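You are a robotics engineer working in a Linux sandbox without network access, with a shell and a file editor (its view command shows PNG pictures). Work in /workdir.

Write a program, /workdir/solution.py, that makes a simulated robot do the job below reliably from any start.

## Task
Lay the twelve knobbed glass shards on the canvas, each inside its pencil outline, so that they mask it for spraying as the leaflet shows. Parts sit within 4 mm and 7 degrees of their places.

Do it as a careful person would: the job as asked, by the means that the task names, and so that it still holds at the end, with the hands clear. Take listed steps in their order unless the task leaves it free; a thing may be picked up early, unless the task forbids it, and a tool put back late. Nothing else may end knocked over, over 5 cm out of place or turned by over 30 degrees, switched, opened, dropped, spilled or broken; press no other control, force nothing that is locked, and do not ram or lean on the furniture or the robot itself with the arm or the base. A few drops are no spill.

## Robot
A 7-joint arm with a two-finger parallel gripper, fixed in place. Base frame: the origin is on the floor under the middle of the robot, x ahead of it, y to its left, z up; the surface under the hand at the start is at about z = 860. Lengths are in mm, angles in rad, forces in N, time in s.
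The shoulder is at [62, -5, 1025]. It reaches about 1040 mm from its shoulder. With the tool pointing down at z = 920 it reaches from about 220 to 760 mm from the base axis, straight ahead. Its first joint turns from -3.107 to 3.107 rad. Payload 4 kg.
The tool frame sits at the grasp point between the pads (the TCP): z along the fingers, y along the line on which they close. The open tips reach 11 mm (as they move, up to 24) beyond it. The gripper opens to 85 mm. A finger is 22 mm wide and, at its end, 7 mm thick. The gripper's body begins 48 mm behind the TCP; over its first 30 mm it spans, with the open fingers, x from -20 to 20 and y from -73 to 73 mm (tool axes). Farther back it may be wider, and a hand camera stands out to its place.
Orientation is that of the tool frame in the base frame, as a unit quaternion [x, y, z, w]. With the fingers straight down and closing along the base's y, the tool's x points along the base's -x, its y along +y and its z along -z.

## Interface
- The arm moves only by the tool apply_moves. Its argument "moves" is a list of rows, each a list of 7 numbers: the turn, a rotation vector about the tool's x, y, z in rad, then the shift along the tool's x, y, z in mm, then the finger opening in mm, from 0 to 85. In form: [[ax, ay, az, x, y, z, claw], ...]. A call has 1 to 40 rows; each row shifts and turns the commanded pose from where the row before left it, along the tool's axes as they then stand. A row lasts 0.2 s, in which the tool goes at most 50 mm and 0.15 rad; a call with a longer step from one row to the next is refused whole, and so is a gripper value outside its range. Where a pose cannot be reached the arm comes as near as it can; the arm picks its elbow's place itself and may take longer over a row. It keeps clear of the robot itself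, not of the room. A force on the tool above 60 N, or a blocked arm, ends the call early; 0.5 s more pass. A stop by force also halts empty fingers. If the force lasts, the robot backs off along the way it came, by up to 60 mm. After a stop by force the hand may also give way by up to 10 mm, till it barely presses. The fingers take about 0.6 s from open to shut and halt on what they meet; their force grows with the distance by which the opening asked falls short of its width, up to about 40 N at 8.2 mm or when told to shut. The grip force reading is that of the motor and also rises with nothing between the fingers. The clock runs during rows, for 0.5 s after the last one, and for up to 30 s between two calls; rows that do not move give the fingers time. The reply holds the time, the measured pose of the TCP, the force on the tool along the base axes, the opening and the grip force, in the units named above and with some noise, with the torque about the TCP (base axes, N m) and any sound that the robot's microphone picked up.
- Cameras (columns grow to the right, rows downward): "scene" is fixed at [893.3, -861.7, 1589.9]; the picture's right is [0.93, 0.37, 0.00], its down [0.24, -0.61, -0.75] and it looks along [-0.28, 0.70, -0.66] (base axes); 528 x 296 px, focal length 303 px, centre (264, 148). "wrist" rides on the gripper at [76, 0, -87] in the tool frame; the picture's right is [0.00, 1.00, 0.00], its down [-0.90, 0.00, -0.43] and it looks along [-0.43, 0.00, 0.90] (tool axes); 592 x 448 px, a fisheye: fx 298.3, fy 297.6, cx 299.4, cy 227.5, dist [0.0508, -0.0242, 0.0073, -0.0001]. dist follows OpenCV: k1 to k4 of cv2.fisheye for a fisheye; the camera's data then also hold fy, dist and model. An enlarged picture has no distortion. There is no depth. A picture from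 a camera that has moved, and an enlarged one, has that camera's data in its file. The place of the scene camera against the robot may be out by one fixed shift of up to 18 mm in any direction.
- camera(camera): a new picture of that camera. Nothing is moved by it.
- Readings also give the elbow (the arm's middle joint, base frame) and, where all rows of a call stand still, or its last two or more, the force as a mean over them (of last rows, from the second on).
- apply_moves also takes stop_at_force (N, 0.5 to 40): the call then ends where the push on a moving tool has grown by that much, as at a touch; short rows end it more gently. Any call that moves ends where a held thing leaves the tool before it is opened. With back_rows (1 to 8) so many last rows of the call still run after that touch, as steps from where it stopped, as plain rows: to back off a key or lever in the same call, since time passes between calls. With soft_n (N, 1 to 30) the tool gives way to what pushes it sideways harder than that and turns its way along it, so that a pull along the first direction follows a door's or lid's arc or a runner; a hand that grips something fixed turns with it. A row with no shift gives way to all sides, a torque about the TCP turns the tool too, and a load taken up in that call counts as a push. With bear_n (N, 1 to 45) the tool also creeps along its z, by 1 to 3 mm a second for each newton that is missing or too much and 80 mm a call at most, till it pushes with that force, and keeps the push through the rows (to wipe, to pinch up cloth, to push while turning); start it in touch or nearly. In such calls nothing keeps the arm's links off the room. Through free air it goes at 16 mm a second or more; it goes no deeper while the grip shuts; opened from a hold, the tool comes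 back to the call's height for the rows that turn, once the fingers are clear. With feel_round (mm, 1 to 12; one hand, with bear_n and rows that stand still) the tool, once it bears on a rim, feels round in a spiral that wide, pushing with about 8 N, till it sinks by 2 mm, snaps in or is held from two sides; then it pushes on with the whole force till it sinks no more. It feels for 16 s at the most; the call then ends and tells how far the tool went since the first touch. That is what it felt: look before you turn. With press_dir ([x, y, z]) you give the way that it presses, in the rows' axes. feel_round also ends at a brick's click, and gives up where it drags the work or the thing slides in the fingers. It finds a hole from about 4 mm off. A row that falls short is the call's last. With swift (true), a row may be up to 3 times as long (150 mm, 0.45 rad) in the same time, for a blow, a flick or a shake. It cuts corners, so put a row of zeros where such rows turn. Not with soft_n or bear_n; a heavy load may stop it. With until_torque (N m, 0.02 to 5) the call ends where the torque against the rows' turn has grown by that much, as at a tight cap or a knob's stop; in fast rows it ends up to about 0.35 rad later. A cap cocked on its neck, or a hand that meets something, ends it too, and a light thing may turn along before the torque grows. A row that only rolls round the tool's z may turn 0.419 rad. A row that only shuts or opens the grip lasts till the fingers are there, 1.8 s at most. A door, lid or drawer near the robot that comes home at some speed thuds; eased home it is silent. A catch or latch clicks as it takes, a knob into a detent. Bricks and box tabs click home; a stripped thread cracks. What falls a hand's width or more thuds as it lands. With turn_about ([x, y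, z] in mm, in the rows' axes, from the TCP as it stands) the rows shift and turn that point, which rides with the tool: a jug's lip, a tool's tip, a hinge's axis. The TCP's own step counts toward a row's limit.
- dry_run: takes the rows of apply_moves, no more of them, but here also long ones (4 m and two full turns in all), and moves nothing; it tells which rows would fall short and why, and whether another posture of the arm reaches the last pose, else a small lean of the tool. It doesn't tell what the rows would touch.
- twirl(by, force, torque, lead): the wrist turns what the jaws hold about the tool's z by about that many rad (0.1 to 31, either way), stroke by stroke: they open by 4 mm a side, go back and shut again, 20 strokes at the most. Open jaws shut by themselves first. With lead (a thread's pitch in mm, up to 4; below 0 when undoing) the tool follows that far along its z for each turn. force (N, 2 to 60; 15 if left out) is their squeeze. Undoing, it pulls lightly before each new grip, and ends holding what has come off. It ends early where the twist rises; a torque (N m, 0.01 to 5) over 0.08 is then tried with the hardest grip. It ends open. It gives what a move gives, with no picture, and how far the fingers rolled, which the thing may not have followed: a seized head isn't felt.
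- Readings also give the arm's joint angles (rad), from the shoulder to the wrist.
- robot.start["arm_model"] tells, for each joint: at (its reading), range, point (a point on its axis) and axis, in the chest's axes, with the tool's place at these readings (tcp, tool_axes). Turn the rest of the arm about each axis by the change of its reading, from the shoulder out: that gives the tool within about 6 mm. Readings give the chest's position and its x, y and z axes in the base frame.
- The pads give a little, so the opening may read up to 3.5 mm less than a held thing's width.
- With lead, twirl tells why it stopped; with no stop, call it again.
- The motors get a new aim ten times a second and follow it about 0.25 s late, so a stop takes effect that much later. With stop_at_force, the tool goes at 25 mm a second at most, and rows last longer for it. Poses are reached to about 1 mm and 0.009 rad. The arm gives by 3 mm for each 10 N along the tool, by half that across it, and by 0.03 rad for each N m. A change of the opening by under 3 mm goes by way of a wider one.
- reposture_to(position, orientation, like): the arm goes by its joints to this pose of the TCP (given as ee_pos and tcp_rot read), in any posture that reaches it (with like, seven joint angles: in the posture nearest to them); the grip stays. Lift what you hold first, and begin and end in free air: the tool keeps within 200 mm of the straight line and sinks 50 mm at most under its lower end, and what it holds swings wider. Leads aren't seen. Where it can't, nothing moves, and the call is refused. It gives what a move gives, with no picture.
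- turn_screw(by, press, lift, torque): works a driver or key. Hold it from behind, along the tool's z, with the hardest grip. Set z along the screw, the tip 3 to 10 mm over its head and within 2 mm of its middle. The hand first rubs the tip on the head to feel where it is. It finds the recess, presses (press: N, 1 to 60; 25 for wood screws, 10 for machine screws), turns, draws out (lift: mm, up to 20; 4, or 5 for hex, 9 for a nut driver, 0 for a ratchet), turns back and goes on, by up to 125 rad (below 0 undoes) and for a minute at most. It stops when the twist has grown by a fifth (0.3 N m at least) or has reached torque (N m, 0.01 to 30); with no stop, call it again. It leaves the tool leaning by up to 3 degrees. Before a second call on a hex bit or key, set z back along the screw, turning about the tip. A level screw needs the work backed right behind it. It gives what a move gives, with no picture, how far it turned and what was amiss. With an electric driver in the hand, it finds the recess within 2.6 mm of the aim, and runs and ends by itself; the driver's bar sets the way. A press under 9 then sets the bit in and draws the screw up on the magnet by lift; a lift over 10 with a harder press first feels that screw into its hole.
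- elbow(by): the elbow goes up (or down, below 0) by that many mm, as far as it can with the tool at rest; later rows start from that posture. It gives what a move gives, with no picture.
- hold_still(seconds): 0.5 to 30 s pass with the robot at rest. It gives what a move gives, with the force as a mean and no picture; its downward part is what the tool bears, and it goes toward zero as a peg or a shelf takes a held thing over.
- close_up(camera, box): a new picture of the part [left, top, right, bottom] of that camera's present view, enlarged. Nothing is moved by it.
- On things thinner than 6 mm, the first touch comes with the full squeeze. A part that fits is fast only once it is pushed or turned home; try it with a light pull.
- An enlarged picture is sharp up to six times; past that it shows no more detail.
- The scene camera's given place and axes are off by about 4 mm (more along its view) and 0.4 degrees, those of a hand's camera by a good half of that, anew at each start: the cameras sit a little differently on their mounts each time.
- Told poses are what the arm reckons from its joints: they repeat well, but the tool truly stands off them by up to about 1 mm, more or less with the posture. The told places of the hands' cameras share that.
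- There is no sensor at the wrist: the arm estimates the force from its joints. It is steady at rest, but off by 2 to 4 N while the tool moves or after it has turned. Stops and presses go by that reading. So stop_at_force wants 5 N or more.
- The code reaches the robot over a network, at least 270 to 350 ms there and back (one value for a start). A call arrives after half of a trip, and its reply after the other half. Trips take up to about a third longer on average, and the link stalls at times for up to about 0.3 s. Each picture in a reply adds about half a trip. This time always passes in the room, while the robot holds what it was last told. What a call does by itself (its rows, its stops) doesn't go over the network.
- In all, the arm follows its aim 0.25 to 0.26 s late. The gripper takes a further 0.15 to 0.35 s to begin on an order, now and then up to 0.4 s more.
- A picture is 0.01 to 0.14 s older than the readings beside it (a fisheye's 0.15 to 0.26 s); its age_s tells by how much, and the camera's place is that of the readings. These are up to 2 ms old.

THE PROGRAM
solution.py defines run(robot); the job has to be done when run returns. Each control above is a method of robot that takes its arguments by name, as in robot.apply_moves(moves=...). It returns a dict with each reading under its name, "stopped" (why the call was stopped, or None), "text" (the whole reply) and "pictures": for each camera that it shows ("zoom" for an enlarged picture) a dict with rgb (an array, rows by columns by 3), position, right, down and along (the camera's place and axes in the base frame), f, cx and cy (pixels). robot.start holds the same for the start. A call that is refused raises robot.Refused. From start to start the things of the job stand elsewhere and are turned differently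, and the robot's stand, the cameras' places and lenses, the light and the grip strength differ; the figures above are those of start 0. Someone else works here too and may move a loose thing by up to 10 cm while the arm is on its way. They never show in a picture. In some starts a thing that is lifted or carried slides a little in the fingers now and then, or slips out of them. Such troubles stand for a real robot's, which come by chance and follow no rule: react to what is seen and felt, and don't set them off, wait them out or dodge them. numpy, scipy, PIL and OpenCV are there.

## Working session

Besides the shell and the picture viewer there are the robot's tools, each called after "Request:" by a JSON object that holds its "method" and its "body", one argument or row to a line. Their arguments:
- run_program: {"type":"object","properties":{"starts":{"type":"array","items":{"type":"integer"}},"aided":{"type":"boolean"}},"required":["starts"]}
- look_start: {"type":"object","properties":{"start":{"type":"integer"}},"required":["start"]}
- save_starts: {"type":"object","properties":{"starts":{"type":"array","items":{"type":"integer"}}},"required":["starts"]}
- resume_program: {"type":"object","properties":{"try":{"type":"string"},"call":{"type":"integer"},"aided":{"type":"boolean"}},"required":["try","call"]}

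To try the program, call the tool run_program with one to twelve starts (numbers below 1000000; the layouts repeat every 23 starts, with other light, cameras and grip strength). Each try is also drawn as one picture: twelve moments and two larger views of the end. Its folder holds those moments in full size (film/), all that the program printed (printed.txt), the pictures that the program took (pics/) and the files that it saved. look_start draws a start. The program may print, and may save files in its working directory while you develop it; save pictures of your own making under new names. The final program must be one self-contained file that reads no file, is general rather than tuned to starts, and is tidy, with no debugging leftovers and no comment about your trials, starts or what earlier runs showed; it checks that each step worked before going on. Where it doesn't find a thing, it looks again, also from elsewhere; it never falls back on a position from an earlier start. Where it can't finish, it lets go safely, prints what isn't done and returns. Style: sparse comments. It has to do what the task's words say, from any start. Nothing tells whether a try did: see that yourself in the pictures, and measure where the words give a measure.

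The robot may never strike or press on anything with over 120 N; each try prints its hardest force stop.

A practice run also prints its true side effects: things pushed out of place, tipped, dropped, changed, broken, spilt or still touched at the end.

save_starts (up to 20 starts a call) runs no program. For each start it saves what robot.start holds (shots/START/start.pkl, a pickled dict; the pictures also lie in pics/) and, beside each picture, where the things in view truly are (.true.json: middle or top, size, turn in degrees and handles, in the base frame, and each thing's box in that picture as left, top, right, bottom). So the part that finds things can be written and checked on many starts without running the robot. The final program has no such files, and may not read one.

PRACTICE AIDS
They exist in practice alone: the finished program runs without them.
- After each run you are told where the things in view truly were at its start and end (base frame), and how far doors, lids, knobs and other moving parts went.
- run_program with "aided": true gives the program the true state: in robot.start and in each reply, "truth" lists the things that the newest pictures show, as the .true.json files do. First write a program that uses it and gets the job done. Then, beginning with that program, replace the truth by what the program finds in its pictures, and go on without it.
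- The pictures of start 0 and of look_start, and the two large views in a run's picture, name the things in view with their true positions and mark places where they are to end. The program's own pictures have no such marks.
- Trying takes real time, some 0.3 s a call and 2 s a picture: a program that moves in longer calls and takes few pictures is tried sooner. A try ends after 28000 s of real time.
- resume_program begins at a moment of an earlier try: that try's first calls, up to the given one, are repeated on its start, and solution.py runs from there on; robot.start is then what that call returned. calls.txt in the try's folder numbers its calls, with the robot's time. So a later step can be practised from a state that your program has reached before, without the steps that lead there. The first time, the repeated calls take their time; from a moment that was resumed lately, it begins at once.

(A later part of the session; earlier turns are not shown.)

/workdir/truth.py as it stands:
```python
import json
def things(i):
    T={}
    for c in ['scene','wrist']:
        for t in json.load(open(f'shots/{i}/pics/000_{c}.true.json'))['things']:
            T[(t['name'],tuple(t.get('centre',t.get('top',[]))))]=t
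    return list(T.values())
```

Request:
{"method": "run_program", "body": {
  "starts": [3],
  "aided": true
}}

```text
start 3: the program ran to its end; ended at 16 s after 14 calls; force stops 0; side effects: none; picture: runs/004_start3/film.png
truly, at the start (base frame, mm): knobbed shard middle [524.0, -389.0, 878.0], turned 34.0 degrees; knobbed shard middle [576.0, -523.0, 878.0], turned 58.0 degrees; knobbed shard middle [653.0, -352.0, 878.0], turned 45.0 degrees; knobbed shard middle [476.0, -515.0, 878.0], turned 127.0 degrees; knobbed shard middle [656.0, -469.0, 878.0], turned 135.0 degrees; knobbed shard middle [480.0, -338.0, 878.0], turned 38.0 degrees; knobbed shard middle [684.0, 262.0, 878.0], turned 11.0 degrees; knobbed shard middle [487.0, 162.0, 878.0], turned 167.0 degrees; knobbed shard middle [584.0, 92.0, 878.0], turned 68.0 degrees; knobbed shard middle [579.0, 253.0, 878.0], turned 173.0 degrees; knobbed shard middle [726.0, -206.0, 872.0], turned -170.0 degrees; knobbed shard middle [681.0, 80.0, 878.0], turned -76.0 degrees; shard board middle [560.0, 175.0, 863.0], turned 90.0 degrees; spray nozzle middle [653.0, 378.0, 1008.0], slid to -0.0 (shut 0.0, open 3.0); shard mask leaflet middle [330.0, -130.0, 993.0], turned 90.0 degrees; spray can cap middle [480.0, 585.0, 1034.0], turned 75.0 degrees
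truly, at the end (base frame, mm): knobbed shard middle [524.0, -389.0, 878.0], turned 34.0 degrees; knobbed shard middle [576.0, -523.0, 878.0], turned 58.0 degrees; knobbed shard middle [653.0, -352.0, 878.0], turned 45.0 degrees; knobbed shard middle [476.0, -515.0, 878.0], turned 127.0 degrees; knobbed shard middle [656.0, -469.0, 878.0], turned 135.0 degrees; knobbed shard middle [480.0, -338.0, 878.0], turned 38.0 degrees; knobbed shard middle [684.0, 262.0, 878.0], turned 11.0 degrees; knobbed shard middle [487.0, 162.0, 878.0], turned 167.0 degrees; knobbed shard middle [584.0, 92.0, 878.0], turned 68.0 degrees; knobbed shard middle [579.0, 253.0, 878.0], turned 173.0 degrees; knobbed shard middle [726.0, -206.0, 872.0], turned -170.0 degrees; knobbed shard middle [681.0, 80.0, 878.0], turned -76.0 degrees; penciled canvas middle [565.0, -130.0, 877.0], turned 90.0 degrees; shard mask leaflet middle [330.0, -130.0, 993.0], turned 90.0 degrees; shard board middle [560.0, -435.0, 863.0], turned 90.0 degrees; shard board middle [560.0, 175.0, 863.0], turned 90.0 degrees
truly, parts that move: spray nozzle slides from 0 (shut) to 3 (open) mm: -0 at the start, -0 to -0 on the way, -0 at the end
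he shoulder); short by 57.0 mm and 0.0 rad; no clear posture reaches the last pose from here; it does with the tool turned by [0.0, -0.524, 0.0] rad about the base axes)', 'truth': [{'name': 'knobbed shard', 'centre': [524.0, -389.0, 878.0], 'size': [113.0, 87.0, 24.0], 'yaw': 34.0, 'tilt': 0, 'foot_top_z': [866.0, 890.0]}, {'name': 'knobbed shard', 'centre': [576.0, -523.0, 878.0], 'size': [70.0, 98.0, 24.0], 'yaw': 58.0, 'tilt': 0, 'foot_top_z': [866.0, 890.0]}, {'name': 'knobbed shard', 'centre': [653.0, -352.0, 878.0], 'size': [59.0, 108.0, 24.0], 'yaw': 45.0, 'tilt': 0, 'foot_top_z': [866.0, 890.0]}, {'name': 'knobbed shard', 'centre': [476.0, -515.0, 878.0], 'size': [107.0, 46.0, 24.0], 'yaw': 127.0, 'tilt': 0, 'foot_top_z': [866.0, 890.0]}, {'name': 'knobbed shard', 'centre': [656.0, -469.0, 878.0], 'size': [67.0, 41.0, 24.0], 'yaw': 135.0, 'tilt': 0, 'foot_top_z': [866.0, 890.0]}, {'name': 'knobbed shard', 'centre': [480.0, -338.0, 878.0], 'size': [57.0, 47.0, 24.0], 'yaw': 38.0, 'tilt': 0, 'foot_top_z': [866.0, 890.0]}, {'name': 'knobbed shard', 'centre': [684.0, 262.0, 878.0], 'size': [82.0, 76.0, 24.0], 'yaw': 11.0, 'tilt': 8, 'foot_top_z': [860.0, 897.0]}, {'name': 'knobbed shard', 'centre': [487.0, 162.0, 878.0], 'size': [85.0, 64.0, 24.0], 'yaw': 167.0, 'tilt': 0, 'foot_top_z': [866.0, 890.0]}, {'name': 'knobbed shard', 'centre': [584.0, 92.0, 878.0], 'size': [94.0, 79.0, 24.0], 'yaw': 68.0, 'tilt': 0, 'foot_top_z': [866.0, 890.0]}, {'name': 'knobbed shard', 'centre': [579.0, 253.0, 878.0], 'size': [64.0, 46.0, 24.0], 'yaw': 173.0, 'tilt': 0, 'foot_top_z': [866.0, 890.0]}, {'name': 'knobbed shard', 'centre': [726.0, -206.0, 872.0], 'size': [60.0, 48.0, 24.0], 'yaw': -170.0, 'tilt': 0, 'foot_top_z': [860.0, 884.0]}, {'name': 'knobbed shard', 'centre': [681.0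, 80.0, 878.0], 'size': [49.0, 51.0, 24.0], 'yaw': -76.0, 'tilt': 0, 'foot_top_z': [866.0, 890.0]}, {'name': 'penciled canvas', 'centre': [565.0, -130.0, 877.0], 'size': [280.0, 220.0, 34.0], 'yaw': 90.0, 'tilt': 0, 'foot_top_z': [860.0, 894.0]}, {'name': 'shard mask leaflet', 'centre': [330.0, -130.0, 993.0], 'size': [420.0, 193.0, 265.0], 'yaw': 90.0, 'tilt': 0, 'foot_top_z': [860.0, 1125.0]}, {'name': 'shard board', 'centre': [560.0, -435.0, 863.0], 'size': [280.0, 250.0, 6.0], 'yaw': 90.0, 'tilt': 0, 'foot_top_z': [860.0, 866.0]}, {'name': 'shard board', 'centre': [560.0, 175.0, 863.0], 'size': [280.0, 250.0, 6.0], 'yaw': 90.0, 'tilt': 0, 'foot_top_z': [860.0, 866.0]}], 'pictures': {}}
```

```bash
cd /workdir/runs/004_start3; ls -R . | head -60; cut -c1-700 printed.txt | grep -v '^\[.stopped' ; cat calls.txt | cut -c1-150
```

```text
.:
calls.txt
film
film.png
log.pkl
pics
printed.txt
solution.py

./film:
00_0s.png
01_0s.png
02_6s.png
03_6s.png
04_6s.png
05_6s.png
06_12s.png
07_12s.png
08_12s.png
09_12s.png
10_16s.png
11_16s.png

./pics:
000_scene.json
000_scene.png
000_wrist.json
000_wrist.png
001_zoom.json
001_zoom.png
002_zoom.json
002_zoom.png
003_zoom.json
003_zoom.png
008_wrist.json
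008_wrist.png
011_wrist.json
011_wrist.png
012_zoom.json
012_zoom.png
014_wrist.json
014_wrist.png
015_zoom.json
015_zoom.png
['Refused', '__class__', '__delattr__', '__dict__', '__dir__', '__doc__', '__eq__', '__firstlineno__', '__format__', '__ge__', '__getattr__', '__getattribute__', '__getstate__', '__gt__', '__hash__', '__init__', '__init_subclass__', '__le__', '__lt__', '__module__', '__ne__', '__new__', '__reduce__', '__reduce_ex__', '__repr__', '__setattr__', '__sizeof__', '__static_attributes__', '__str__', '__subclasshook__', '__weakref__', '_answer', '_n', 'start']
sc 2.28 times; it has an f, cx and cy of its own
sc 5.92 times; it has an f, cx and cy of its own
sc 5.92 times; it has an f, cx and cy of its own
go [ 306.3  218.4 1255.5] time: 2.5 | ee_pos: [306.1, 218.0, 1255.1] | tcp_rot: [-0.001, 1.0, 0.0, 0.0] | force: [0.4, -0.5, -2.0] | ft_torque: [0.01, -0.07, 0.06] | finger_gap: 85.2 | grip_force: 0.0 | joint angles: [0.712, 0.091, -0.009, 1.086, 0.0, 1.963, 2.423] | elbow: [93.0, 20.9, 1444.1] | joints allow a turn about the tool's z of: [5.411, -0.524] | chest position: [0.1, 0.1, 1024.7] | chest axes: [[1.0, 0.0, 0.0], [0.0, 1.0, 0.0], [0.0, 0.0, 1.0]]
go [ 500.    0. 1230.] time: 6.1 | ee_pos: [500.9, -0.4, 1230.6] | tcp_rot: [0.706, 0.708, -0.001, 0.001] | force: [-0.6, 1.2, -4.7] | ft_torque: [-0.08, 0.45, -0.15] | finger_gap: 85.2 | grip_force: 0.1 | joint angles: [0.225, 0.374, 0.443, 0.817, -0.169, 1.979, 1.695] | elbow: [212.9, 29.1, 1416.0] | joints allow a turn about the tool's z of: [4.887, -1.396] | chest position: [0.1, 0.1, 1024.7] | chest axes: [[1.0, 0.0, 0.0], [0.0, 1.0, 0.0], [0.0, 0.0, 1.0]]
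go [ 560. -130. 1150.] time: 9.6 | ee_pos: [559.0, -129.7, 1150.3] | tcp_rot: [1.0, -0.004, -0.001, -0.001] | force: [0.9, 3.3, -3.6] | ft_torque: [-0.56, 0.97, -0.46] | finger_gap: 85.2 | grip_force: 0.1 | joint angles: [0.066, 0.565, 0.754, 0.845, -0.393, 1.845, 0.487] | elbow: [289.0, 8.0, 1377.9] | joints allow a turn about the tool's z of: [3.84, -2.793] | chest position: [0.1, 0.1, 1024.7] | chest axes: [[1.0, 0.0, 0.0], [0.0, 1.0, 0.0], [0.0, 0.0, 1.0]]
w taken
go [ 520. -130. 1100.] time: 12.1 | ee_pos: [537.6, -129.8, 1122.4] | tcp_rot: [0.991, 0.0, -0.131, 0.0] | force: [1.3, 2.3, -4.0] | ft_torque: [-0.53, 1.24, -0.16] | finger_gap: 85.2 | grip_force: 0.0 | joint angles: [-0.19, 0.684, 0.122, 0.661, -0.002, 2.053, 0.293] | elbow: [321.0, -56.1, 1350.0] | out of reach, approached as far as the arm can: row 3 (row 3: joint 6 at its end (1 is at the shoulder); short by 13.0 mm and 0.105 rad) | joints allow a turn about the tool's z of: [3.491, -2.793] | chest position: [0.1, 0.1, 1024.7] | chest axes: [[1.0, 0.0, 0.0], [0.0, 1.0, 0.0], [0.0, 0.0, 1.0]]
w taken
z 1.05 times; it has an f, cx and cy of its own
go [ 520. -130. 1020.] time: 14.9 | ee_pos: [519.8, -129.8, 1019.9] | tcp_rot: [0.995, 0.0, 0.1, 0.0] | force: [1.3, 3.5, -4.9] | ft_torque: [-0.65, 0.68, -0.49] | finger_gap: 85.2 | grip_force: 0.0 | joint angles: [-0.26, 0.293, 0.077, 1.616, -0.101, 1.045, 0.375] | elbow: [176.0, -37.1, 1427.9] | joints allow a turn about the tool's z of: [4.363, -3.665] | chest position: [0.1, 0.1, 1024.7] | chest axes: [[1.0, 0.0, 0.0], [0.0, 1.0, 0.0], [0.0, 0.0, 1.0]]
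w taken
z 1.05 times; it has an f, cx and cy of its own
{'stopped': None, 'text': 'would fall short: row 1 (row 1: joint 4 at its end (1 is at the shoulder); short by 57.0 mm and 0.0 rad; no clear posture reaches the last pose from here; it does with the tool turned by [0.0, -0.524, 0.0] rad about the base axes)', 'would fall short': 'row 1 (row 1: joint 4 at its end (1 is at the shoulder); short by 57.0 mm and 0.0 rad; no clear posture reaches the last pose from here; it does with the tool turned by [0.0, -0.524, 0.0] rad about the base axes)', 'truth': [{'name': 'knobbed shard', 'centre': [524.0, -389.0, 878.0], 'size': [113.0, 87.0, 24.0], 'yaw': 34.0, 'tilt': 0, 'foot_top_z': [866.0, 890.0]}, {'name': 'knobbed shard', 'centre': [576.0, -523.0
1 0.2 s close_up
2 0.6 s close_up
3 1.1 s close_up
4 2.5 s apply_moves
5 6.1 s apply_moves
6 9.6 s apply_moves
7 9.8 s camera
8 12.1 s apply_moves
9 12.4 s camera
10 12.9 s close_up
11 14.9 s apply_moves
12 15.2 s camera
13 15.6 s close_up
14 16.1 s dry_run
```

View /workdir/runs/004_start3/film.png

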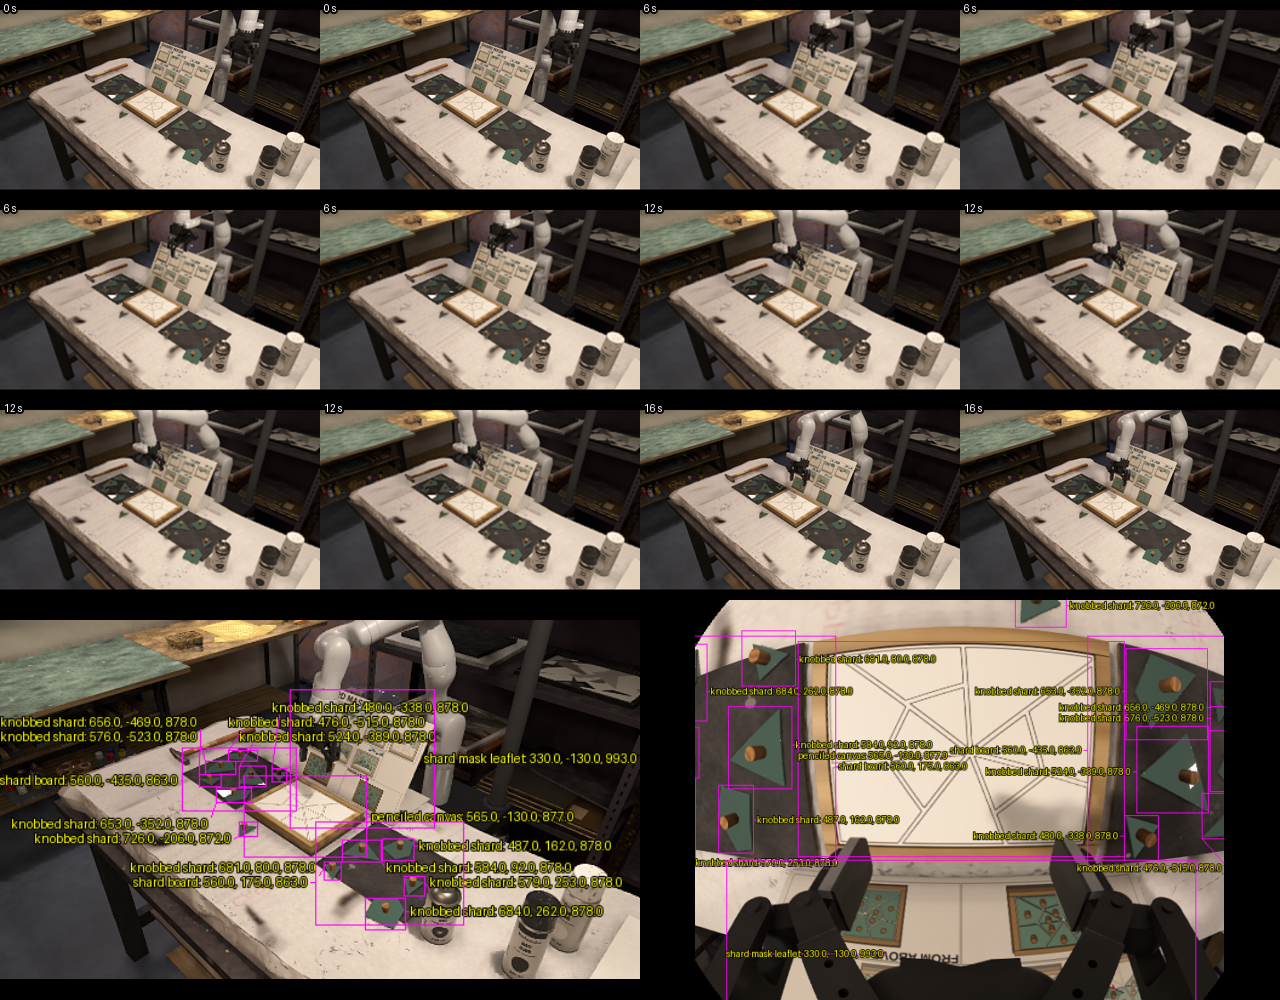

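```bash
cd /workdir/runs/004_start3/pics; cat 001_zoom.json; echo; cat 015_zoom.json; echo; cat 014_wrist.json; python3 -c "
import cv2,numpy as np
L=[cv2.imread(f) for f in ['001_zoom.png','002_zoom.png','003_zoom.png','011_wrist.png','014_wrist.png','015_zoom.png']]
print([l.shape for l in L])
im=np.zeros((2*460,3*600,3),np.uint8)
for i,l in enumerate(L): im[i//3*460:i//3*460+l.shape[0],i%3*600:i%3*600+l.shape[1]]=l
cv2.imwrite('/workdir/v/a.png',im)"
```

```text
{"position": [1340.8, 702.4, 1725.1], "right": [-0.6994, 0.7147, 0.0], "down": [0.4094, 0.4006, -0.8197], "along": [-0.5859, -0.5733, -0.5728], "f": 925.9, "cx": 159.3, "cy": 234.5, "age_s": 0.12}
{"position": [575.7, -130.1, 1120.7], "right": [0.0, -1.0, 0.0008], "down": [-0.9704, 0.0002, 0.2412], "along": [-0.2412, -0.0007, -0.9704], "f": 313.0, "cx": 294.5, "cy": 391.7, "age_s": 0.161}
{"position": [575.5, -130.1, 1120.6], "right": [0.0, -1.0, 0.0007], "down": [-0.9704, 0.0002, 0.2413], "along": [-0.2413, -0.0006, -0.9704], "f": 298.3, "cx": 299.4, "cy": 227.5, "fy": 297.6, "dist": [0.0508, -0.0242, 0.0073, -0.0001], "model": "fisheye", "age_s": 0.188}[(296, 528, 3), (296, 528, 3), (296, 528, 3), (448, 592, 3), (448, 592, 3), (592, 592, 3)]Traceback (most recent call last):
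  File "<string>", line 6, in <module>
    for i,l in enumerate(L): im[i//3*460:i//3*460+l.shape[0],i%3*600:i%3*600+l.shape[1]]=l
                             ~~^^^^^^^^^^^^^^^^^^^^^^^^^^^^^^^^^^^^^^^^^^^^^^^^^^^^^^^^^
ValueError: could not broadcast input array from shape (592,592,3) into shape (460,592,3)
```

View /workdir/v/a.png

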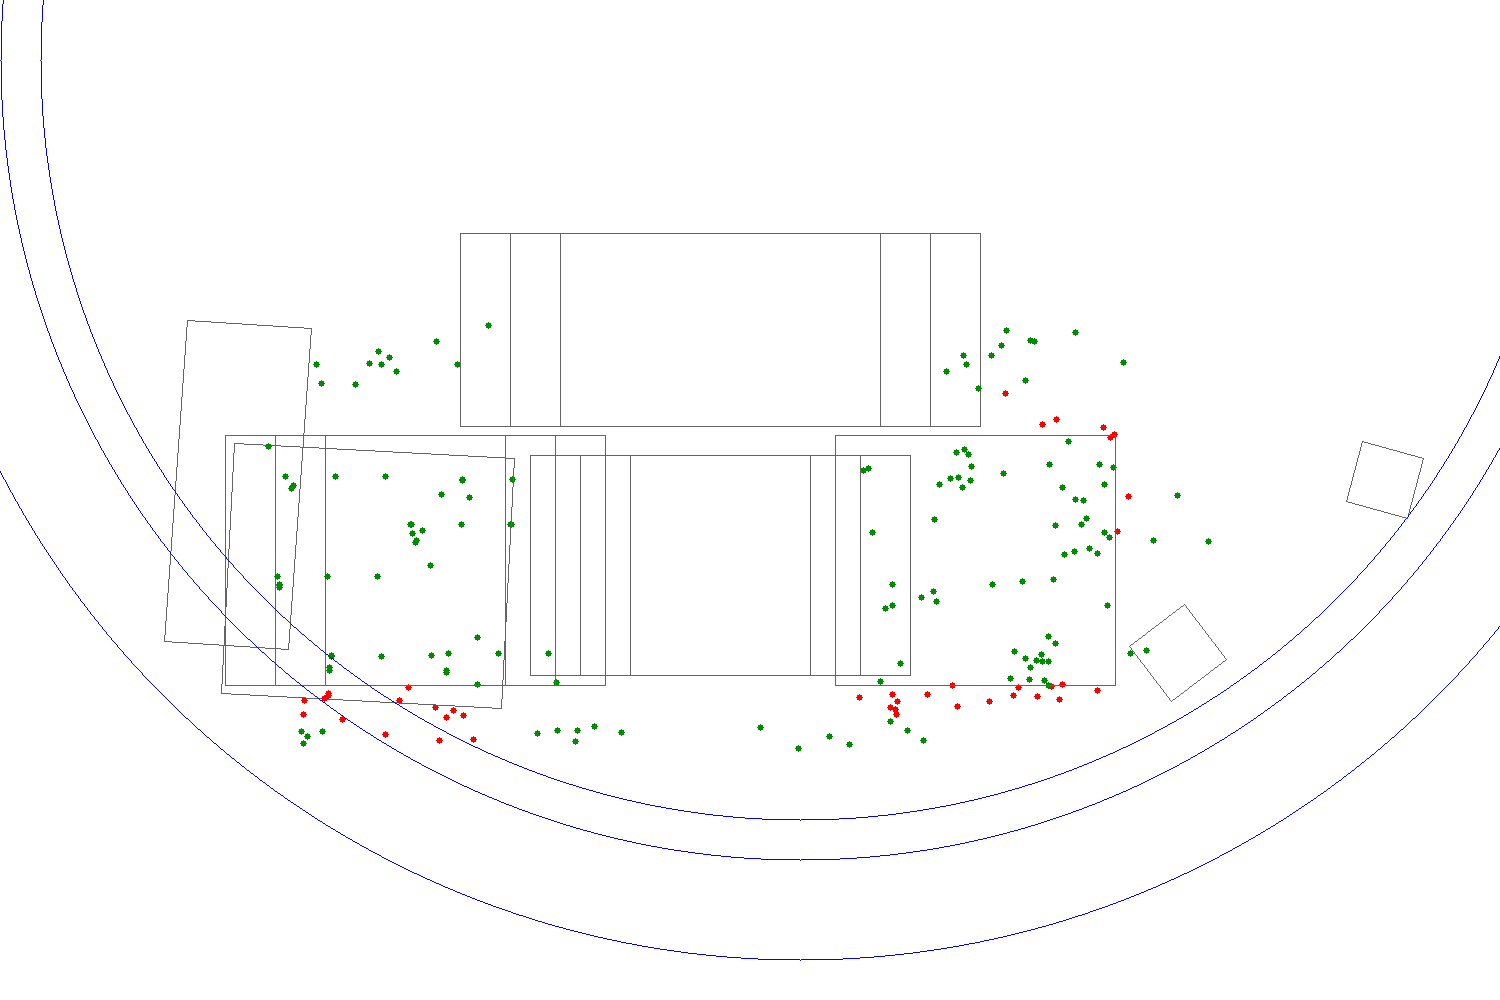

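```bash
cd /workdir; cat > mont.py <<'E'
import sys,cv2,numpy as np
def mont(L,cols,out,scale=1.0):
    h=max(l.shape[0] for l in L);w=max(l.shape[1] for l in L)
    rows=(len(L)+cols-1)//cols
    im=np.zeros((rows*h,cols*w,3),np.uint8)
    for i,l in enumerate(L): im[i//cols*h:i//cols*h+l.shape[0],i%cols*w:i%cols*w+l.shape[1]]=l
    if scale!=1: im=cv2.resize(im,None,fx=scale,fy=scale,interpolation=cv2.INTER_AREA if scale<1 else cv2.INTER_CUBIC)
    cv2.imwrite(out,im)
if __name__=='__main__':
    mont([cv2.imread(f) for f in sys.argv[3:]],int(sys.argv[1]),'/workdir/v/a.png',float(sys.argv[2]))
E
cd runs/004_start3/pics; python3 /workdir/mont.py 3 1 001_zoom.png 002_zoom.png 003_zoom.png 011_wrist.png 014_wrist.png 015_zoom.png
```

```text
(no output)
```

View /workdir/v/a.png

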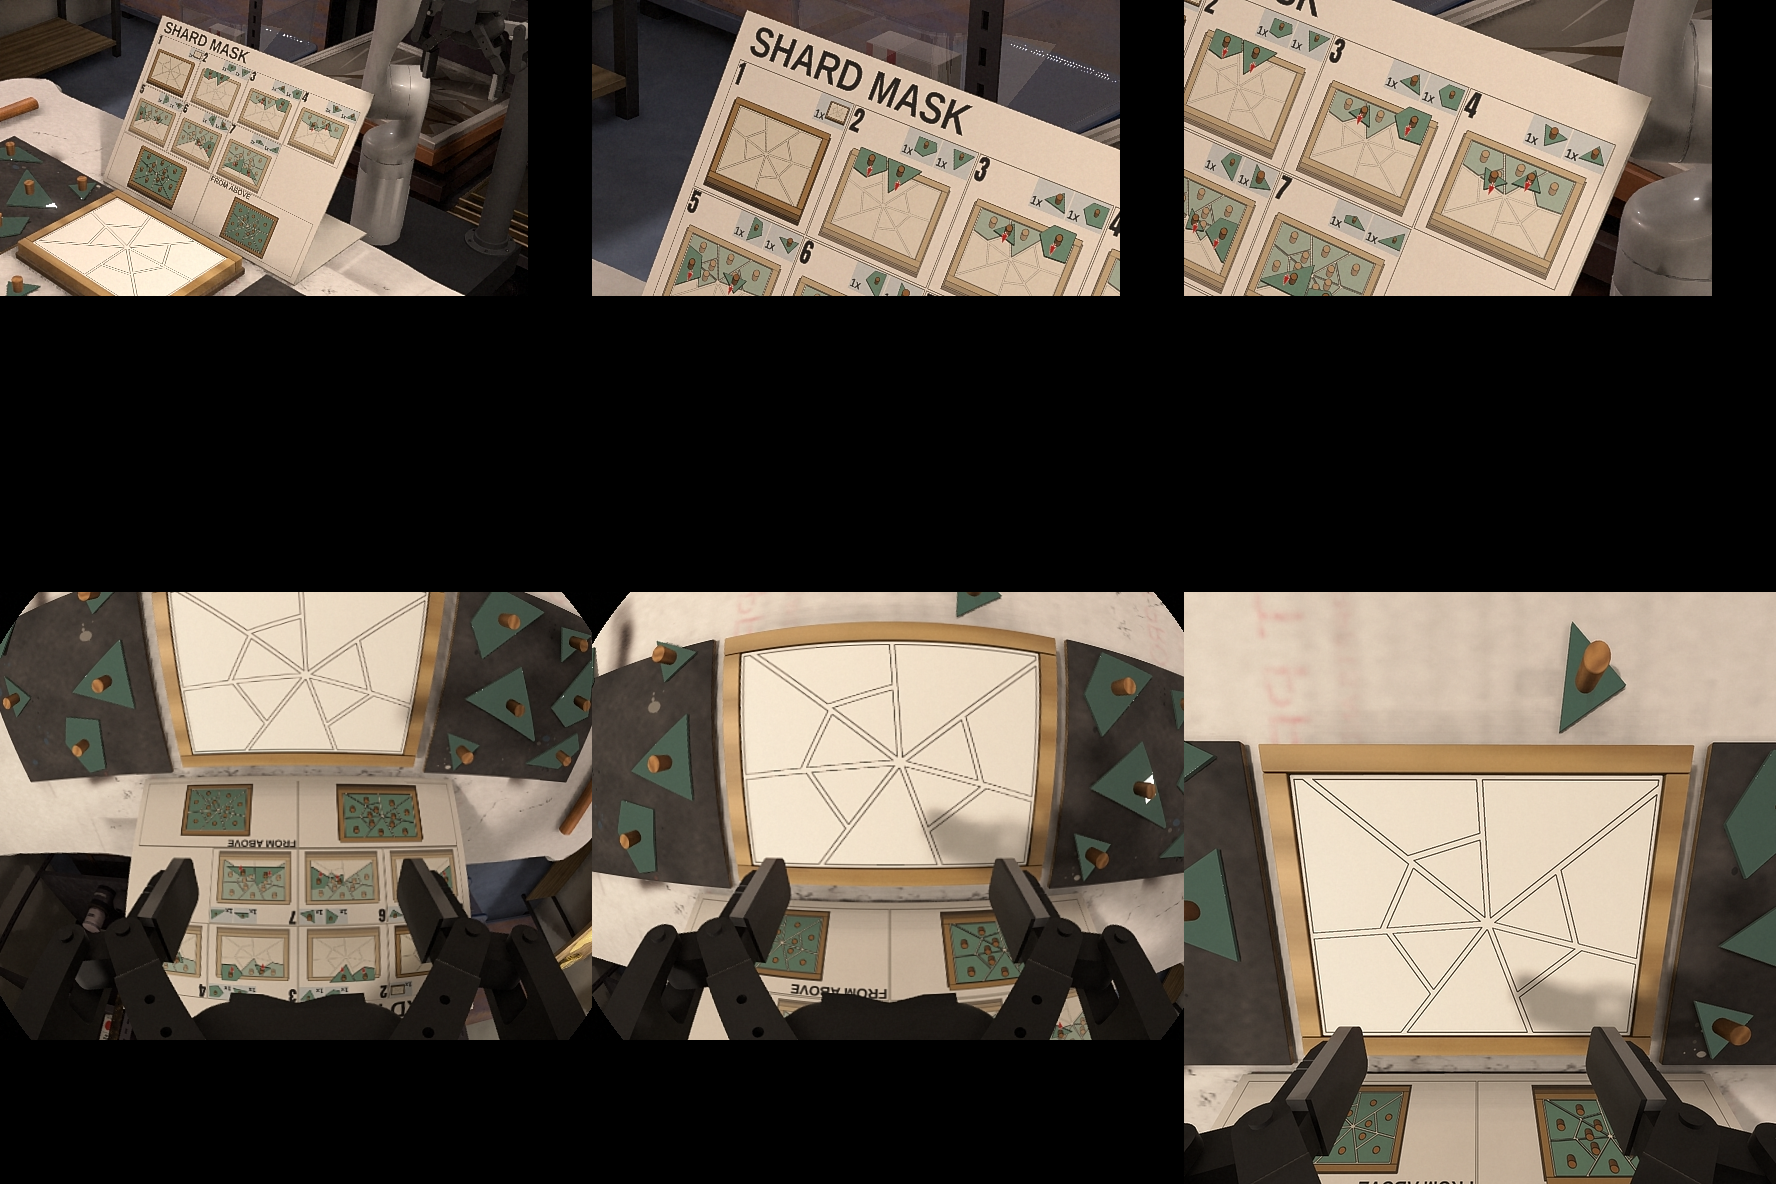

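```bash
cd /workdir; cat > explib.py <<'E'
import numpy as np, pickle
from scipy.spatial.transform import Rotation as Rot
def rv(v): return Rot.from_rotvec(v).as_matrix()
def down(yaw,pitch=0): return rv([0,0,yaw])@np.diag([1.,-1,-1])@rv([0,pitch,0])
CP=np.array([76,0,-87.]); CR=np.array([[0,1,0],[-.9026,0,-.4305],[-.4305,0,.9026]])
class X:
    def __init__(s,robot): s.b=robot; s.r=robot.start; s.log=[]; s.claw=85
    def rec(s,tag,r):
        s.log.append((tag,r))
        if 'ee_pos' in r: s.r=r; print(tag,{k:r[k] for k in r if k not in('text','truth','pictures','chest position','chest axes','ft_torque')})
        return r
    def pose(s): return np.array(s.r['ee_pos'],float),Rot.from_quat(s.r['tcp_rot']).as_matrix()
    def go(s,p,R,claw=None,**kw):
        if claw is not None: s.claw=claw
        p0,R0=s.pose(); p=np.array(p,float)
        w=Rot.from_matrix(R0.T@R).as_rotvec()
        n=int(max(np.linalg.norm(p-p0)/35,np.linalg.norm(w)/0.13))+1
        rows=[];Rc=R0
        for i in range(n):
            rows.append([*(w/n),*(Rc.T@(p-p0)/n),s.claw]); Rc=Rc@rv(w/n)
        if not kw: rows.append([0]*6+[s.claw])
        return s.rec('go %s'%p.round(1),s.b.apply_moves(moves=[[float(v) for v in r] for r in rows],**kw))
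    def zoom(s,tag,c,half):
        p,R=s.pose(); v=CR@(R.T@(np.array(c)-p)-CP); d=np.linalg.norm(v)
        th=np.arctan2(np.hypot(*v[:2]),v[2]); td=th*(1+.0508*th**2-.0242*th**4+.0073*th**6)
        u=np.array([299.4,227.5])+298*td*v[:2]/max(1e-9,np.hypot(*v[:2])); h=298*np.arctan(half/d)
        box=[int(max(0,u[0]-h)),int(max(0,u[1]-h)),int(min(592,u[0]+h)),int(min(448,u[1]+h))]
        try:
            r=s.b.close_up(camera='wrist',box=box); r['box']=box; r['at']=s.r['ee_pos'],s.r['tcp_rot'],s.r['finger_gap']; s.rec(tag,r)
        except s.b.Refused as e: print('refused',tag,box,e)
    def cam(s,tag):
        r=s.b.camera(camera='wrist'); r['at']=s.r['ee_pos'],s.r['tcp_rot'],s.r['finger_gap']; s.rec(tag,r)
    def save(s): pickle.dump(s.log,open('log.pkl','wb'))
E
cat explib.py > solution.py; cat >> solution.py <<'E'
def run(robot):
    x=X(robot); p,R=x.pose()
    sh=[t for t in robot.start['truth'] if t['name']=='knobbed shard']
    x.go([470,80,1180],R); x.go([500,40,1150],down(np.pi/2)); x.go([560,-130,1050],down(0))
    x.rec('still',robot.hold_still(seconds=1))
    x.rec('elbow',robot.elbow(by=200))
    x.go([520,-130,1000],down(0,-0.5))
    x.cam('leaf')
    for y in (-280,-180,-80,20):
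        x.zoom('leaf',[335,y,1050],55); x.zoom('leaf',[370,y,975],55)
    C=[565,-130,894]
    for p,yaw,pit in [([520,-130,1020],0,.2),([560,-130,1000],0,0),([560,-150,1000],1.57,0.1),([580,-130,1000],2.6,0.),([560,-130,1000],0,0),([560,-90,1000],-1.57,0.4),([580,-130,1000],-2.8,0)]:
        x.go(p,down(yaw,pit)); x.zoom('canvas',C,135)
        if pit==.2:
            for dx in (-50,50):
                for dy in (-65,65): x.zoom('quad',[565+dx,-130+dy,894],65)
    x.go([560,-130,1000],down(-1.4)); x.go([560,-130,1000],down(0))
    for claw in (85,60,40,30,18):
        x.go([560,-130,1000],down(0),claw); x.rec('still',robot.hold_still(seconds=1)); x.cam('claw'); x.zoom('clawz',[560,-130,970],90)
    x.go([560,-130,1000],down(0),85)
    for t in sorted(sh,key=lambda t:t['centre'][1]):
        c=np.array(t['centre']); a=np.arctan2(c[1],c[0]-60); r=np.hypot(c[0]-60,c[1])
        pit=0.3 if r<650 else 0.55
        for da in (-0.5,0.5):
            R=rv(-pit*np.array([-np.sin(a),np.cos(a),0]))@down(a+da)
            p=c-R[:,2]*110-R[:,0]*10
            if c[0]<440 or r>800: continue
            if c[1]>200: p=p+[0,0,70]
            x.go(p,R); x.zoom('shard %s'%t['size'],c,70)
    x.save()
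E
python3 -c "
from truth import *
import numpy as np
for i in (9,14,3):
  print([(t['centre'][:2]) for t in things(i) if t['name']=='knobbed shard'])
for i in range(23):
  T=things(i); ly=[t for t in T if 'leaflet' in t['name']][0]['centre'][1]
  S=np.array([t['centre'][:2] for t in T if t['name']=='knobbed shard'])-[0,ly+130]
  print(i,np.hypot(*(S-[653,378]).T).min().round(),[tuple(s) for s in S.tolist() if s[0]<430])
"
```

```text
[[540.0, -384.0], [584.0, -521.0], [670.0, -354.0], [485.0, -507.0], [667.0, -471.0], [497.0, -331.0], [679.0, 229.0], [730.0, 107.0], [584.0, 92.0], [581.0, 222.0], [484.0, 139.0], [464.0, 249.0]]
[[542.0, -385.0], [587.0, -521.0], [672.0, -354.0], [488.0, -509.0], [670.0, -471.0], [732.0, -179.0], [680.0, 244.0], [744.0, 49.0], [584.0, 92.0], [454.0, 168.0], [468.0, 68.0], [500.0, 283.0]]
[[524.0, -389.0], [576.0, -523.0], [653.0, -352.0], [476.0, -515.0], [656.0, -469.0], [480.0, -338.0], [684.0, 262.0], [487.0, 162.0], [584.0, 92.0], [579.0, 253.0], [726.0, -206.0], [681.0, 80.0]]
0 137.0 [(393.0, 205.0)]
1 136.0 [(363.0, -431.0), (419.0, 256.0)]
2 164.0 []
3 120.0 []
4 130.0 [(364.0, -419.0), (364.0, 166.0), (427.0, 303.0)]
5 151.0 []
6 136.0 [(424.0, 242.0)]
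7 123.0 []
8 132.0 [(325.0, -412.0), (362.0, 223.0), (380.0, 125.0)]
9 151.0 []
10 178.0 [(364.0, -443.0)]
11 98.0 [(341.0, 184.0)]
12 123.0 [(364.0, -484.0), (355.0, 163.0)]
13 128.0 [(357.0, -411.0), (371.0, 146.0)]
14 137.0 []
15 149.0 [(371.0, -404.0), (330.0, 206.0)]
16 131.0 []
17 136.0 [(341.0, -414.0), (332.0, 225.0), (388.0, 128.0)]
18 135.0 [(383.0, -479.0), (355.0, 191.0)]
19 131.0 [(351.0, -422.0)]
20 142.0 [(384.0, -445.0), (340.0, 230.0)]
21 147.0 []
22 129.0 [(345.0, 201.0)]
```

Request:
{"method": "run_program", "body": {
  "starts": [9],
  "aided": true
}}

```text
start 9: the program ran to its end; ended at 151 s after 104 calls; force stops 0; side effects: none; picture: runs/005_start9/film.png
truly, at the start (base frame, mm): knobbed shard middle [540.0, -384.0, 878.0], turned 31.0 degrees; knobbed shard middle [584.0, -521.0, 878.0], turned 55.0 degrees; knobbed shard middle [670.0, -354.0, 878.0], turned 42.0 degrees; knobbed shard middle [485.0, -507.0, 878.0], turned 124.0 degrees; knobbed shard middle [667.0, -471.0, 878.0], turned 132.0 degrees; knobbed shard middle [497.0, -331.0, 878.0], turned 35.0 degrees; knobbed shard middle [679.0, 229.0, 878.0], turned 145.0 degrees; knobbed shard middle [730.0, 107.0, 872.0], turned -84.0 degrees; knobbed shard middle [584.0, 92.0, 878.0], turned 68.0 degrees; knobbed shard middle [581.0, 222.0, 878.0], turned 83.0 degrees; knobbed shard middle [484.0, 139.0, 878.0], turned -176.0 degrees; knobbed shard middle [464.0, 249.0, 878.0], turned 111.0 degrees; shard board middle [560.0, 175.0, 863.0], turned 90.0 degrees; shard mask leaflet middle [330.0, -130.0, 993.0], turned 90.0 degrees; penciled canvas middle [565.0, -130.0, 877.0], turned 90.0 degrees; webbing spray can middle [653.0, 378.0, 929.0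], turned 127.0 degrees
truly, at the end (base frame, mm): knobbed shard middle [540.0, -384.0, 878.0], turned 31.0 degrees; knobbed shard middle [584.0, -521.0, 878.0], turned 55.0 degrees; knobbed shard middle [670.0, -354.0, 878.0], turned 42.0 degrees; knobbed shard middle [485.0, -507.0, 878.0], turned 124.0 degrees; knobbed shard middle [667.0, -471.0, 878.0], turned 132.0 degrees; knobbed shard middle [497.0, -331.0, 878.0], turned 35.0 degrees; knobbed shard middle [679.0, 229.0, 878.0], turned 145.0 degrees; knobbed shard middle [730.0, 107.0, 872.0], turned -84.0 degrees; knobbed shard middle [584.0, 92.0, 878.0], turned 68.0 degrees; knobbed shard middle [581.0, 222.0, 878.0], turned 83.0 degrees; knobbed shard middle [484.0, 139.0, 878.0], turned -176.0 degrees; knobbed shard middle [464.0, 249.0, 878.0], turned 111.0 degrees; shard board middle [560.0, 175.0, 863.0], turned 90.0 degrees; spray nozzle middle [653.0, 378.0, 1008.0], slid to -0.0 (shut 0.0, open 3.0); webbing spray can middle [653.0, 378.0, 929.0], turned 127.0 degrees; spray can cap middle [480.0, 585.0, 1034.0], turned 75.0 degrees
truly, parts that move: spray nozzle slides from 0 (shut) to 3 (open) mm: -0 at the start, -0 to -0 on the way, -0 at the end
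e': 132.0, 'ee_pos': [446.8, 121.9, 980.3], 'tcp_rot': [0.907, 0.394, 0.148, 0.015], 'force': [-1.9, 0.7, -2.1], 'finger_gap': 85.0, 'grip_force': 0.1, 'joint angles': [-0.141, 0.143, -0.494, 2.004, 0.117, 0.716, 0.403], 'elbow': [115.0, -14.0, 1442.0], "joints allow a turn about the tool's z of": [3.491, -3.665]}
go [ 541.5  210.4 1050.5] {'stopped': None, 'time': 135.2, 'ee_pos': [541.0, 210.0, 1051.2], 'tcp_rot': [0.987, -0.048, 0.134, -0.068], 'force': [-2.1, 0.0, -3.1], 'finger_gap': 85.0, 'grip_force': 0.1, 'joint angles': [0.143, 0.337, -0.368, 1.504, 0.159, 1.021, -0.634], 'elbow': [196.0, 13.9, 1422.9], "joints allow a turn about the tool's z of": [2.618, -4.363]}
go [ 545.3  201.6 1050.5] {'stopped': None, 'time': 138.2, 'ee_pos': [545.1, 201.5, 1050.8], 'tcp_rot': [0.889, 0.432, 0.152, 0.01], 'force': [-2.0, 0.2, -1.3], 'finger_gap': 85.0, 'grip_force': 0.0, 'joint angles': [-0.002, 0.365, -0.564, 1.503, 0.264, 1.031, 0.3], 'elbow': [206.9, -7.1, 1419.1], "joints allow a turn about the tool's z of": [3.665, -3.316]}
go [ 616.4  211.  1037.2] {'stopped': None, 'time': 141.5, 'ee_pos': [617.3, 211.0, 1036.6], 'tcp_rot': [0.961, -0.071, 0.243, -0.115], 'force': [-3.0, 1.7, -3.8], 'finger_gap': 85.0, 'grip_force': 0.1, 'joint angles': [0.166, 0.367, -0.267, 1.599, 0.178, 0.648, -0.651], 'elbow': [208.0, 19.0, 1418.1], "joints allow a turn about the tool's z of": [3.316, -4.363]}
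go [ 619.7  202.  1037.2] {'stopped': None, 'time': 144.6, 'ee_pos': [619.3, 202.0, 1037.0], 'tcp_rot': [0.875, 0.399, 0.271, 0.021], 'force': [-2.1, 1.1, -1.4], 'finger_gap': 85.0, 'grip_force': 0.0, 'joint angles': [-0.033, 0.398, -0.536, 1.606, 0.382, 0.66, 0.206], 'elbow': [219.9, -12.2, 1414.0], "joints allow a turn about the tool's z of": [4.363, -3.316]}
go [ 426.7  231.6 1050.5] {'stopped': None, 'time': 147.6, 'ee_pos': [426.4, 231.5, 1050.3], 'tcp_rot': [0.988, 0.026, 0.131, -0.076], 'force': [-1.5, 1.2, -2.6], 'finger_gap': 85.0, 'grip_force': 0.1, 'joint angles': [0.152, 0.124, -0.461, 1.775, 0.084, 0.951, -0.586], 'elbow': [109.1, 1.2, 1442.9], "joints allow a turn about the tool's z of": [2.443, -4.712]}
go [ 431.7  223.5 1050.5] {'stopped': None, 'time': 150.8, 'ee_pos': [431.6, 223.1, 1050.3], 'tcp_rot': [0.854, 0.499, 0.146, -0.003], 'force': [-2.1, 0.7, -1.9], 'finger_gap': 85.0, 'grip_force': 0.1, 'joint angles': [0.045, 0.141, -0.56, 1.761, 0.106, 0.969, 0.419], 'elbow': [115.9, -4.1, 1442.1], "joints allow a turn about the tool's z of": [3.491, -3.665]}
```

```bash
cd /workdir; python3 -c "
import pickle,numpy as np
from mont import mont
L=pickle.load(open('runs/005_start9/log.pkl','rb'))
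for tag,r in L:
    if 'ee_pos' in r: print(tag,r['ee_pos'],r['finger_gap'],r['joint angles'],r['elbow'],[k[:20] for k in r if 'reach' in k])
mont([r['pictures']['zoom']['rgb'][::-1,::-1,::-1] for t,r in L if t=='leaf' and 'zoom' in r['pictures']][::2]+[r['pictures']['zoom']['rgb'][::-1,::-1,::-1] for t,r in L if t=='leaf' and 'zoom' in r['pictures']][1::2],4,'v/a.png',0.8)
" | head -45
```

```text
go [ 470.   80. 1180.] [470.0, 79.6, 1179.4] 85.0 [-0.426, 0.419, -1.073, 1.103, 0.377, 1.81, 2.627] [208.0, -75.9, 1411.1] []
go [ 500.   40. 1150.] [500.2, 40.3, 1150.5] 85.0 [-0.314, 0.382, -0.667, 1.127, 0.232, 1.705, 1.288] [204.1, -53.9, 1416.9] []
go [ 560. -130. 1050.] [560.5, -130.4, 1049.8] 85.0 [-0.407, 0.529, -0.274, 1.157, 0.14, 1.477, 0.155] [251.1, -89.0, 1388.9] []
still [560.3, -130.2, 1050.0] 85.0 [-0.407, 0.527, -0.274, 1.157, 0.14, 1.477, 0.155] [251.0, -88.2, 1388.9] []
elbow [560.3, -130.2, 1050.0] 85.0 [-0.407, 0.527, -0.274, 1.157, 0.14, 1.477, 0.155] [251.0, -88.2, 1388.9] ['out of reach, approa']
go [ 520. -130. 1000.] [519.4, -129.7, 1000.3] 85.0 [-0.291, 0.831, -0.201, 0.869, 0.218, 1.939, 0.141] [355.1, -93.9, 1309.0] []
go [ 520. -130. 1020.] [520.5, -130.6, 1020.1] 85.0 [-0.534, 0.319, -0.295, 1.595, 0.049, 1.052, 0.243] [168.8, -70.9, 1424.9] []
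go [ 560. -130. 1000.] [560.4, -129.9, 999.6] 85.0 [-0.408, 0.545, -0.258, 1.293, 0.133, 1.318, 0.154] [256.0, -91.0, 1385.9] []
go [ 560. -150. 1000.] [559.8, -149.8, 1000.3] 85.0 [-0.691, 0.66, -0.668, 1.211, 0.295, 1.41, 1.651] [251.8, -167.8, 1359.9] []
go [ 580. -130. 1000.] [579.9, -129.8, 999.3] 85.0 [-0.672, 0.726, -0.881, 1.194, 0.543, 1.454, 2.464] [271.1, -178.2, 1343.1] []
go [ 560. -130. 1000.] [560.5, -130.6, 999.7] 85.0 [-0.417, 0.55, -0.274, 1.285, 0.145, 1.326, 0.145] [257.1, -92.9, 1384.0] []
go [ 560.  -90. 1000.] [560.1, -89.3, 1000.1] 85.0 [0.164, 0.506, 0.166, 1.419, 0.34, 1.244, -1.705] [263.0, 28.0, 1392.0] []
go [ 580. -130. 1000.] [579.3, -130.7, 999.9] 85.0 [-0.056, 0.586, 0.349, 1.22, -0.19, 1.37, -2.412] [294.2, -19.0, 1374.1] []
go [ 560. -130. 1000.] [560.6, -129.5, 1000.0] 85.0 [-0.251, 0.527, 0.009, 1.297, -0.005, 1.316, -1.143] [264.0, -57.9, 1387.9] []
go [ 560. -130. 1000.] [560.3, -130.9, 999.8] 85.0 [-0.426, 0.555, -0.293, 1.278, 0.157, 1.335, 0.138] [258.1, -96.2, 1383.2] []
go [ 560. -130. 1000.] [560.0, -129.7, 1000.8] 85.0 [-0.426, 0.546, -0.293, 1.29, 0.155, 1.325, 0.136] [256.1, -95.0, 1385.0] []
still [560.1, -129.8, 1000.7] 85.0 [-0.426, 0.548, -0.293, 1.29, 0.155, 1.325, 0.136] [256.1, -95.0, 1385.0] []
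go [ 560. -130. 1000.] [560.0, -129.7, 999.7] 60.1 [-0.426, 0.548, -0.293, 1.292, 0.155, 1.321, 0.136] [256.1, -95.0, 1385.0] []
still [560.0, -129.7, 999.8] 60.1 [-0.426, 0.548, -0.293, 1.292, 0.155, 1.321, 0.136] [256.1, -95.0, 1385.0] []
go [ 560. -130. 1000.] [559.3, -130.2, 999.4] 40.2 [-0.424, 0.557, -0.291, 1.278, 0.157, 1.339, 0.138] [258.9, -95.8, 1383.1] []
still [559.4, -130.2, 999.5] 40.2 [-0.424, 0.557, -0.291, 1.278, 0.157, 1.339, 0.138] [258.9, -95.8, 1383.1] []
go [ 560. -130. 1000.] [560.2, -129.6, 1000.5] 30.0 [-0.424, 0.548, -0.293, 1.288, 0.155, 1.325, 0.136] [256.1, -95.2, 1385.1] []
still [560.2, -129.5, 1000.5] 30.0 [-0.424, 0.548, -0.293, 1.288, 0.155, 1.325, 0.136] [256.1, -95.2, 1385.1] []
go [ 560. -130. 1000.] [559.4, -130.1, 999.9] 17.9 [-0.426, 0.546, -0.291, 1.293, 0.155, 1.321, 0.138] [255.0, -94.9, 1385.0] []
still [559.4, -130.1, 999.8] 17.9 [-0.426, 0.546, -0.291, 1.293, 0.155, 1.321, 0.138] [255.0, -94.9, 1385.0] []
go [ 560. -130. 1000.] [560.5, -130.7, 999.9] 85.0 [-0.426, 0.55, -0.291, 1.288, 0.155, 1.323, 0.138] [255.8, -95.2, 1384.9] []
go [ 541.3 -471.8  967.2] [540.3, -471.5, 966.9] 85.0 [-0.738, 0.585, 0.061, 1.466, -0.059, 0.545, -0.461] [228.0, -160.3, 1375.9] []
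go [ 534.5 -478.6  967.2] [535.2, -478.1, 967.3] 85.0 [-0.908, 0.599, -0.192, 1.454, 0.216, 0.555, 0.344] [201.0, -188.9, 1373.0] []
go [ 446.9 -454.1  967.2] [446.6, -454.1, 967.7] 85.0 [-0.815, 0.424, 0.072, 1.745, -0.072, 0.421, -0.447] [175.1, -130.0, 1407.9] []
go [ 439.6 -460.3  967.2] [440.1, -460.9, 966.9] 85.0 [-1.03, 0.442, -0.201, 1.731, 0.204, 0.431, 0.346] [147.1, -155.9, 1406.1] []
go [ 618.6 -427.4  967.2] [619.1, -427.9, 967.4] 85.0 [-0.646, 0.654, 0.016, 1.332, -0.012, 0.613, -0.499] [261.1, -158.0, 1358.9] []
go [ 612.7 -435.   967.2] [612.6, -435.1, 966.9] 85.0 [-0.805, 0.665, -0.234, 1.342, 0.253, 0.602, 0.326] [235.0, -190.1, 1357.0] []
go [ 511.1 -354.7  980.5] [510.5, -355.2, 980.6] 85.0 [-0.654, 0.476, 0.021, 1.496, -0.01, 0.871, -0.496] [210.1, -121.9, 1399.0] []
go [ 505.1 -362.2  980.5] [504.9, -362.1, 980.7] 85.0 [-0.841, 0.489, -0.239, 1.496, 0.157, 0.869, 0.382] [185.9, -149.8, 1397.0] []
go [ 616.2 -317.2  967.2] [616.0, -316.1, 967.5] 85.0 [-0.511, 0.517, 0.012, 1.581, -0.012, 0.499, -0.496] [238.9, -106.1, 1391.0] []
go [ 611.4 -325.5  967.2] [612.2, -325.9, 967.3] 85.0 [-0.695, 0.534, -0.243, 1.581, 0.272, 0.496, 0.288] [220.0, -140.1, 1388.0] []
go [ 467.3 -302.5  980.5] [466.7, -303.2, 979.6] 85.0 [-0.616, 0.332, 0.035, 1.726, -0.017, 0.782, -0.485] [169.0, -84.0, 1422.2] []
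go [ 461.5 -310.1  980.5] [461.2, -310.1, 980.7] 85.0 [-0.829, 0.344, -0.22, 1.716, 0.105, 0.789, 0.422] [151.0, -107.9, 1421.1] []
go [542.9  89.7 980.5] [543.7, 90.1, 979.5] 85.0 [-0.061, 0.325, -0.325, 1.763, 0.175, 0.777, -0.665] [191.0, -14.1, 1424.1] []
go [544.6  80.2 980.5] [544.1, 80.3, 979.7] 85.0 [-0.25, 0.354, -0.548, 1.758, 0.284, 0.798, 0.262] [197.3, -41.0, 1420.9] []
go [665.1 101.5 961.2] [665.9, 101.0, 961.9] 85.0 [0.042, 0.48, -0.182, 1.684, 0.23, 0.44, -0.705] [253.8, 2.8, 1398.0] []
go [666.6  92.  961.2] [665.9, 91.8, 961.5] 85.0 [-0.168, 0.515, -0.456, 1.681, 0.497, 0.476, 0.099] [261.0, -40.0, 1392.0] []
go [443.7 130.8 980.5] [443.6, 131.5, 979.5] 85.0 [0.003, 0.134, -0.37, 2.007, 0.103, 0.714, -0.616] [114.2, -5.8, 1441.8] []
go [446.6 121.7 980.5] [446.8, 121.9, 980.3] 85.0 [-0.141, 0.143, -0.494, 2.004, 0.117, 0.716, 0.403] [115.0, -14.0, 1442.0] []
go [ 541.5  210.4 1050.5] [541.0, 210.0, 1051.2] 85.0 [0.143, 0.337, -0.368, 1.504, 0.159, 1.021, -0.634] [196.0, 13.9, 1422.9] []
```

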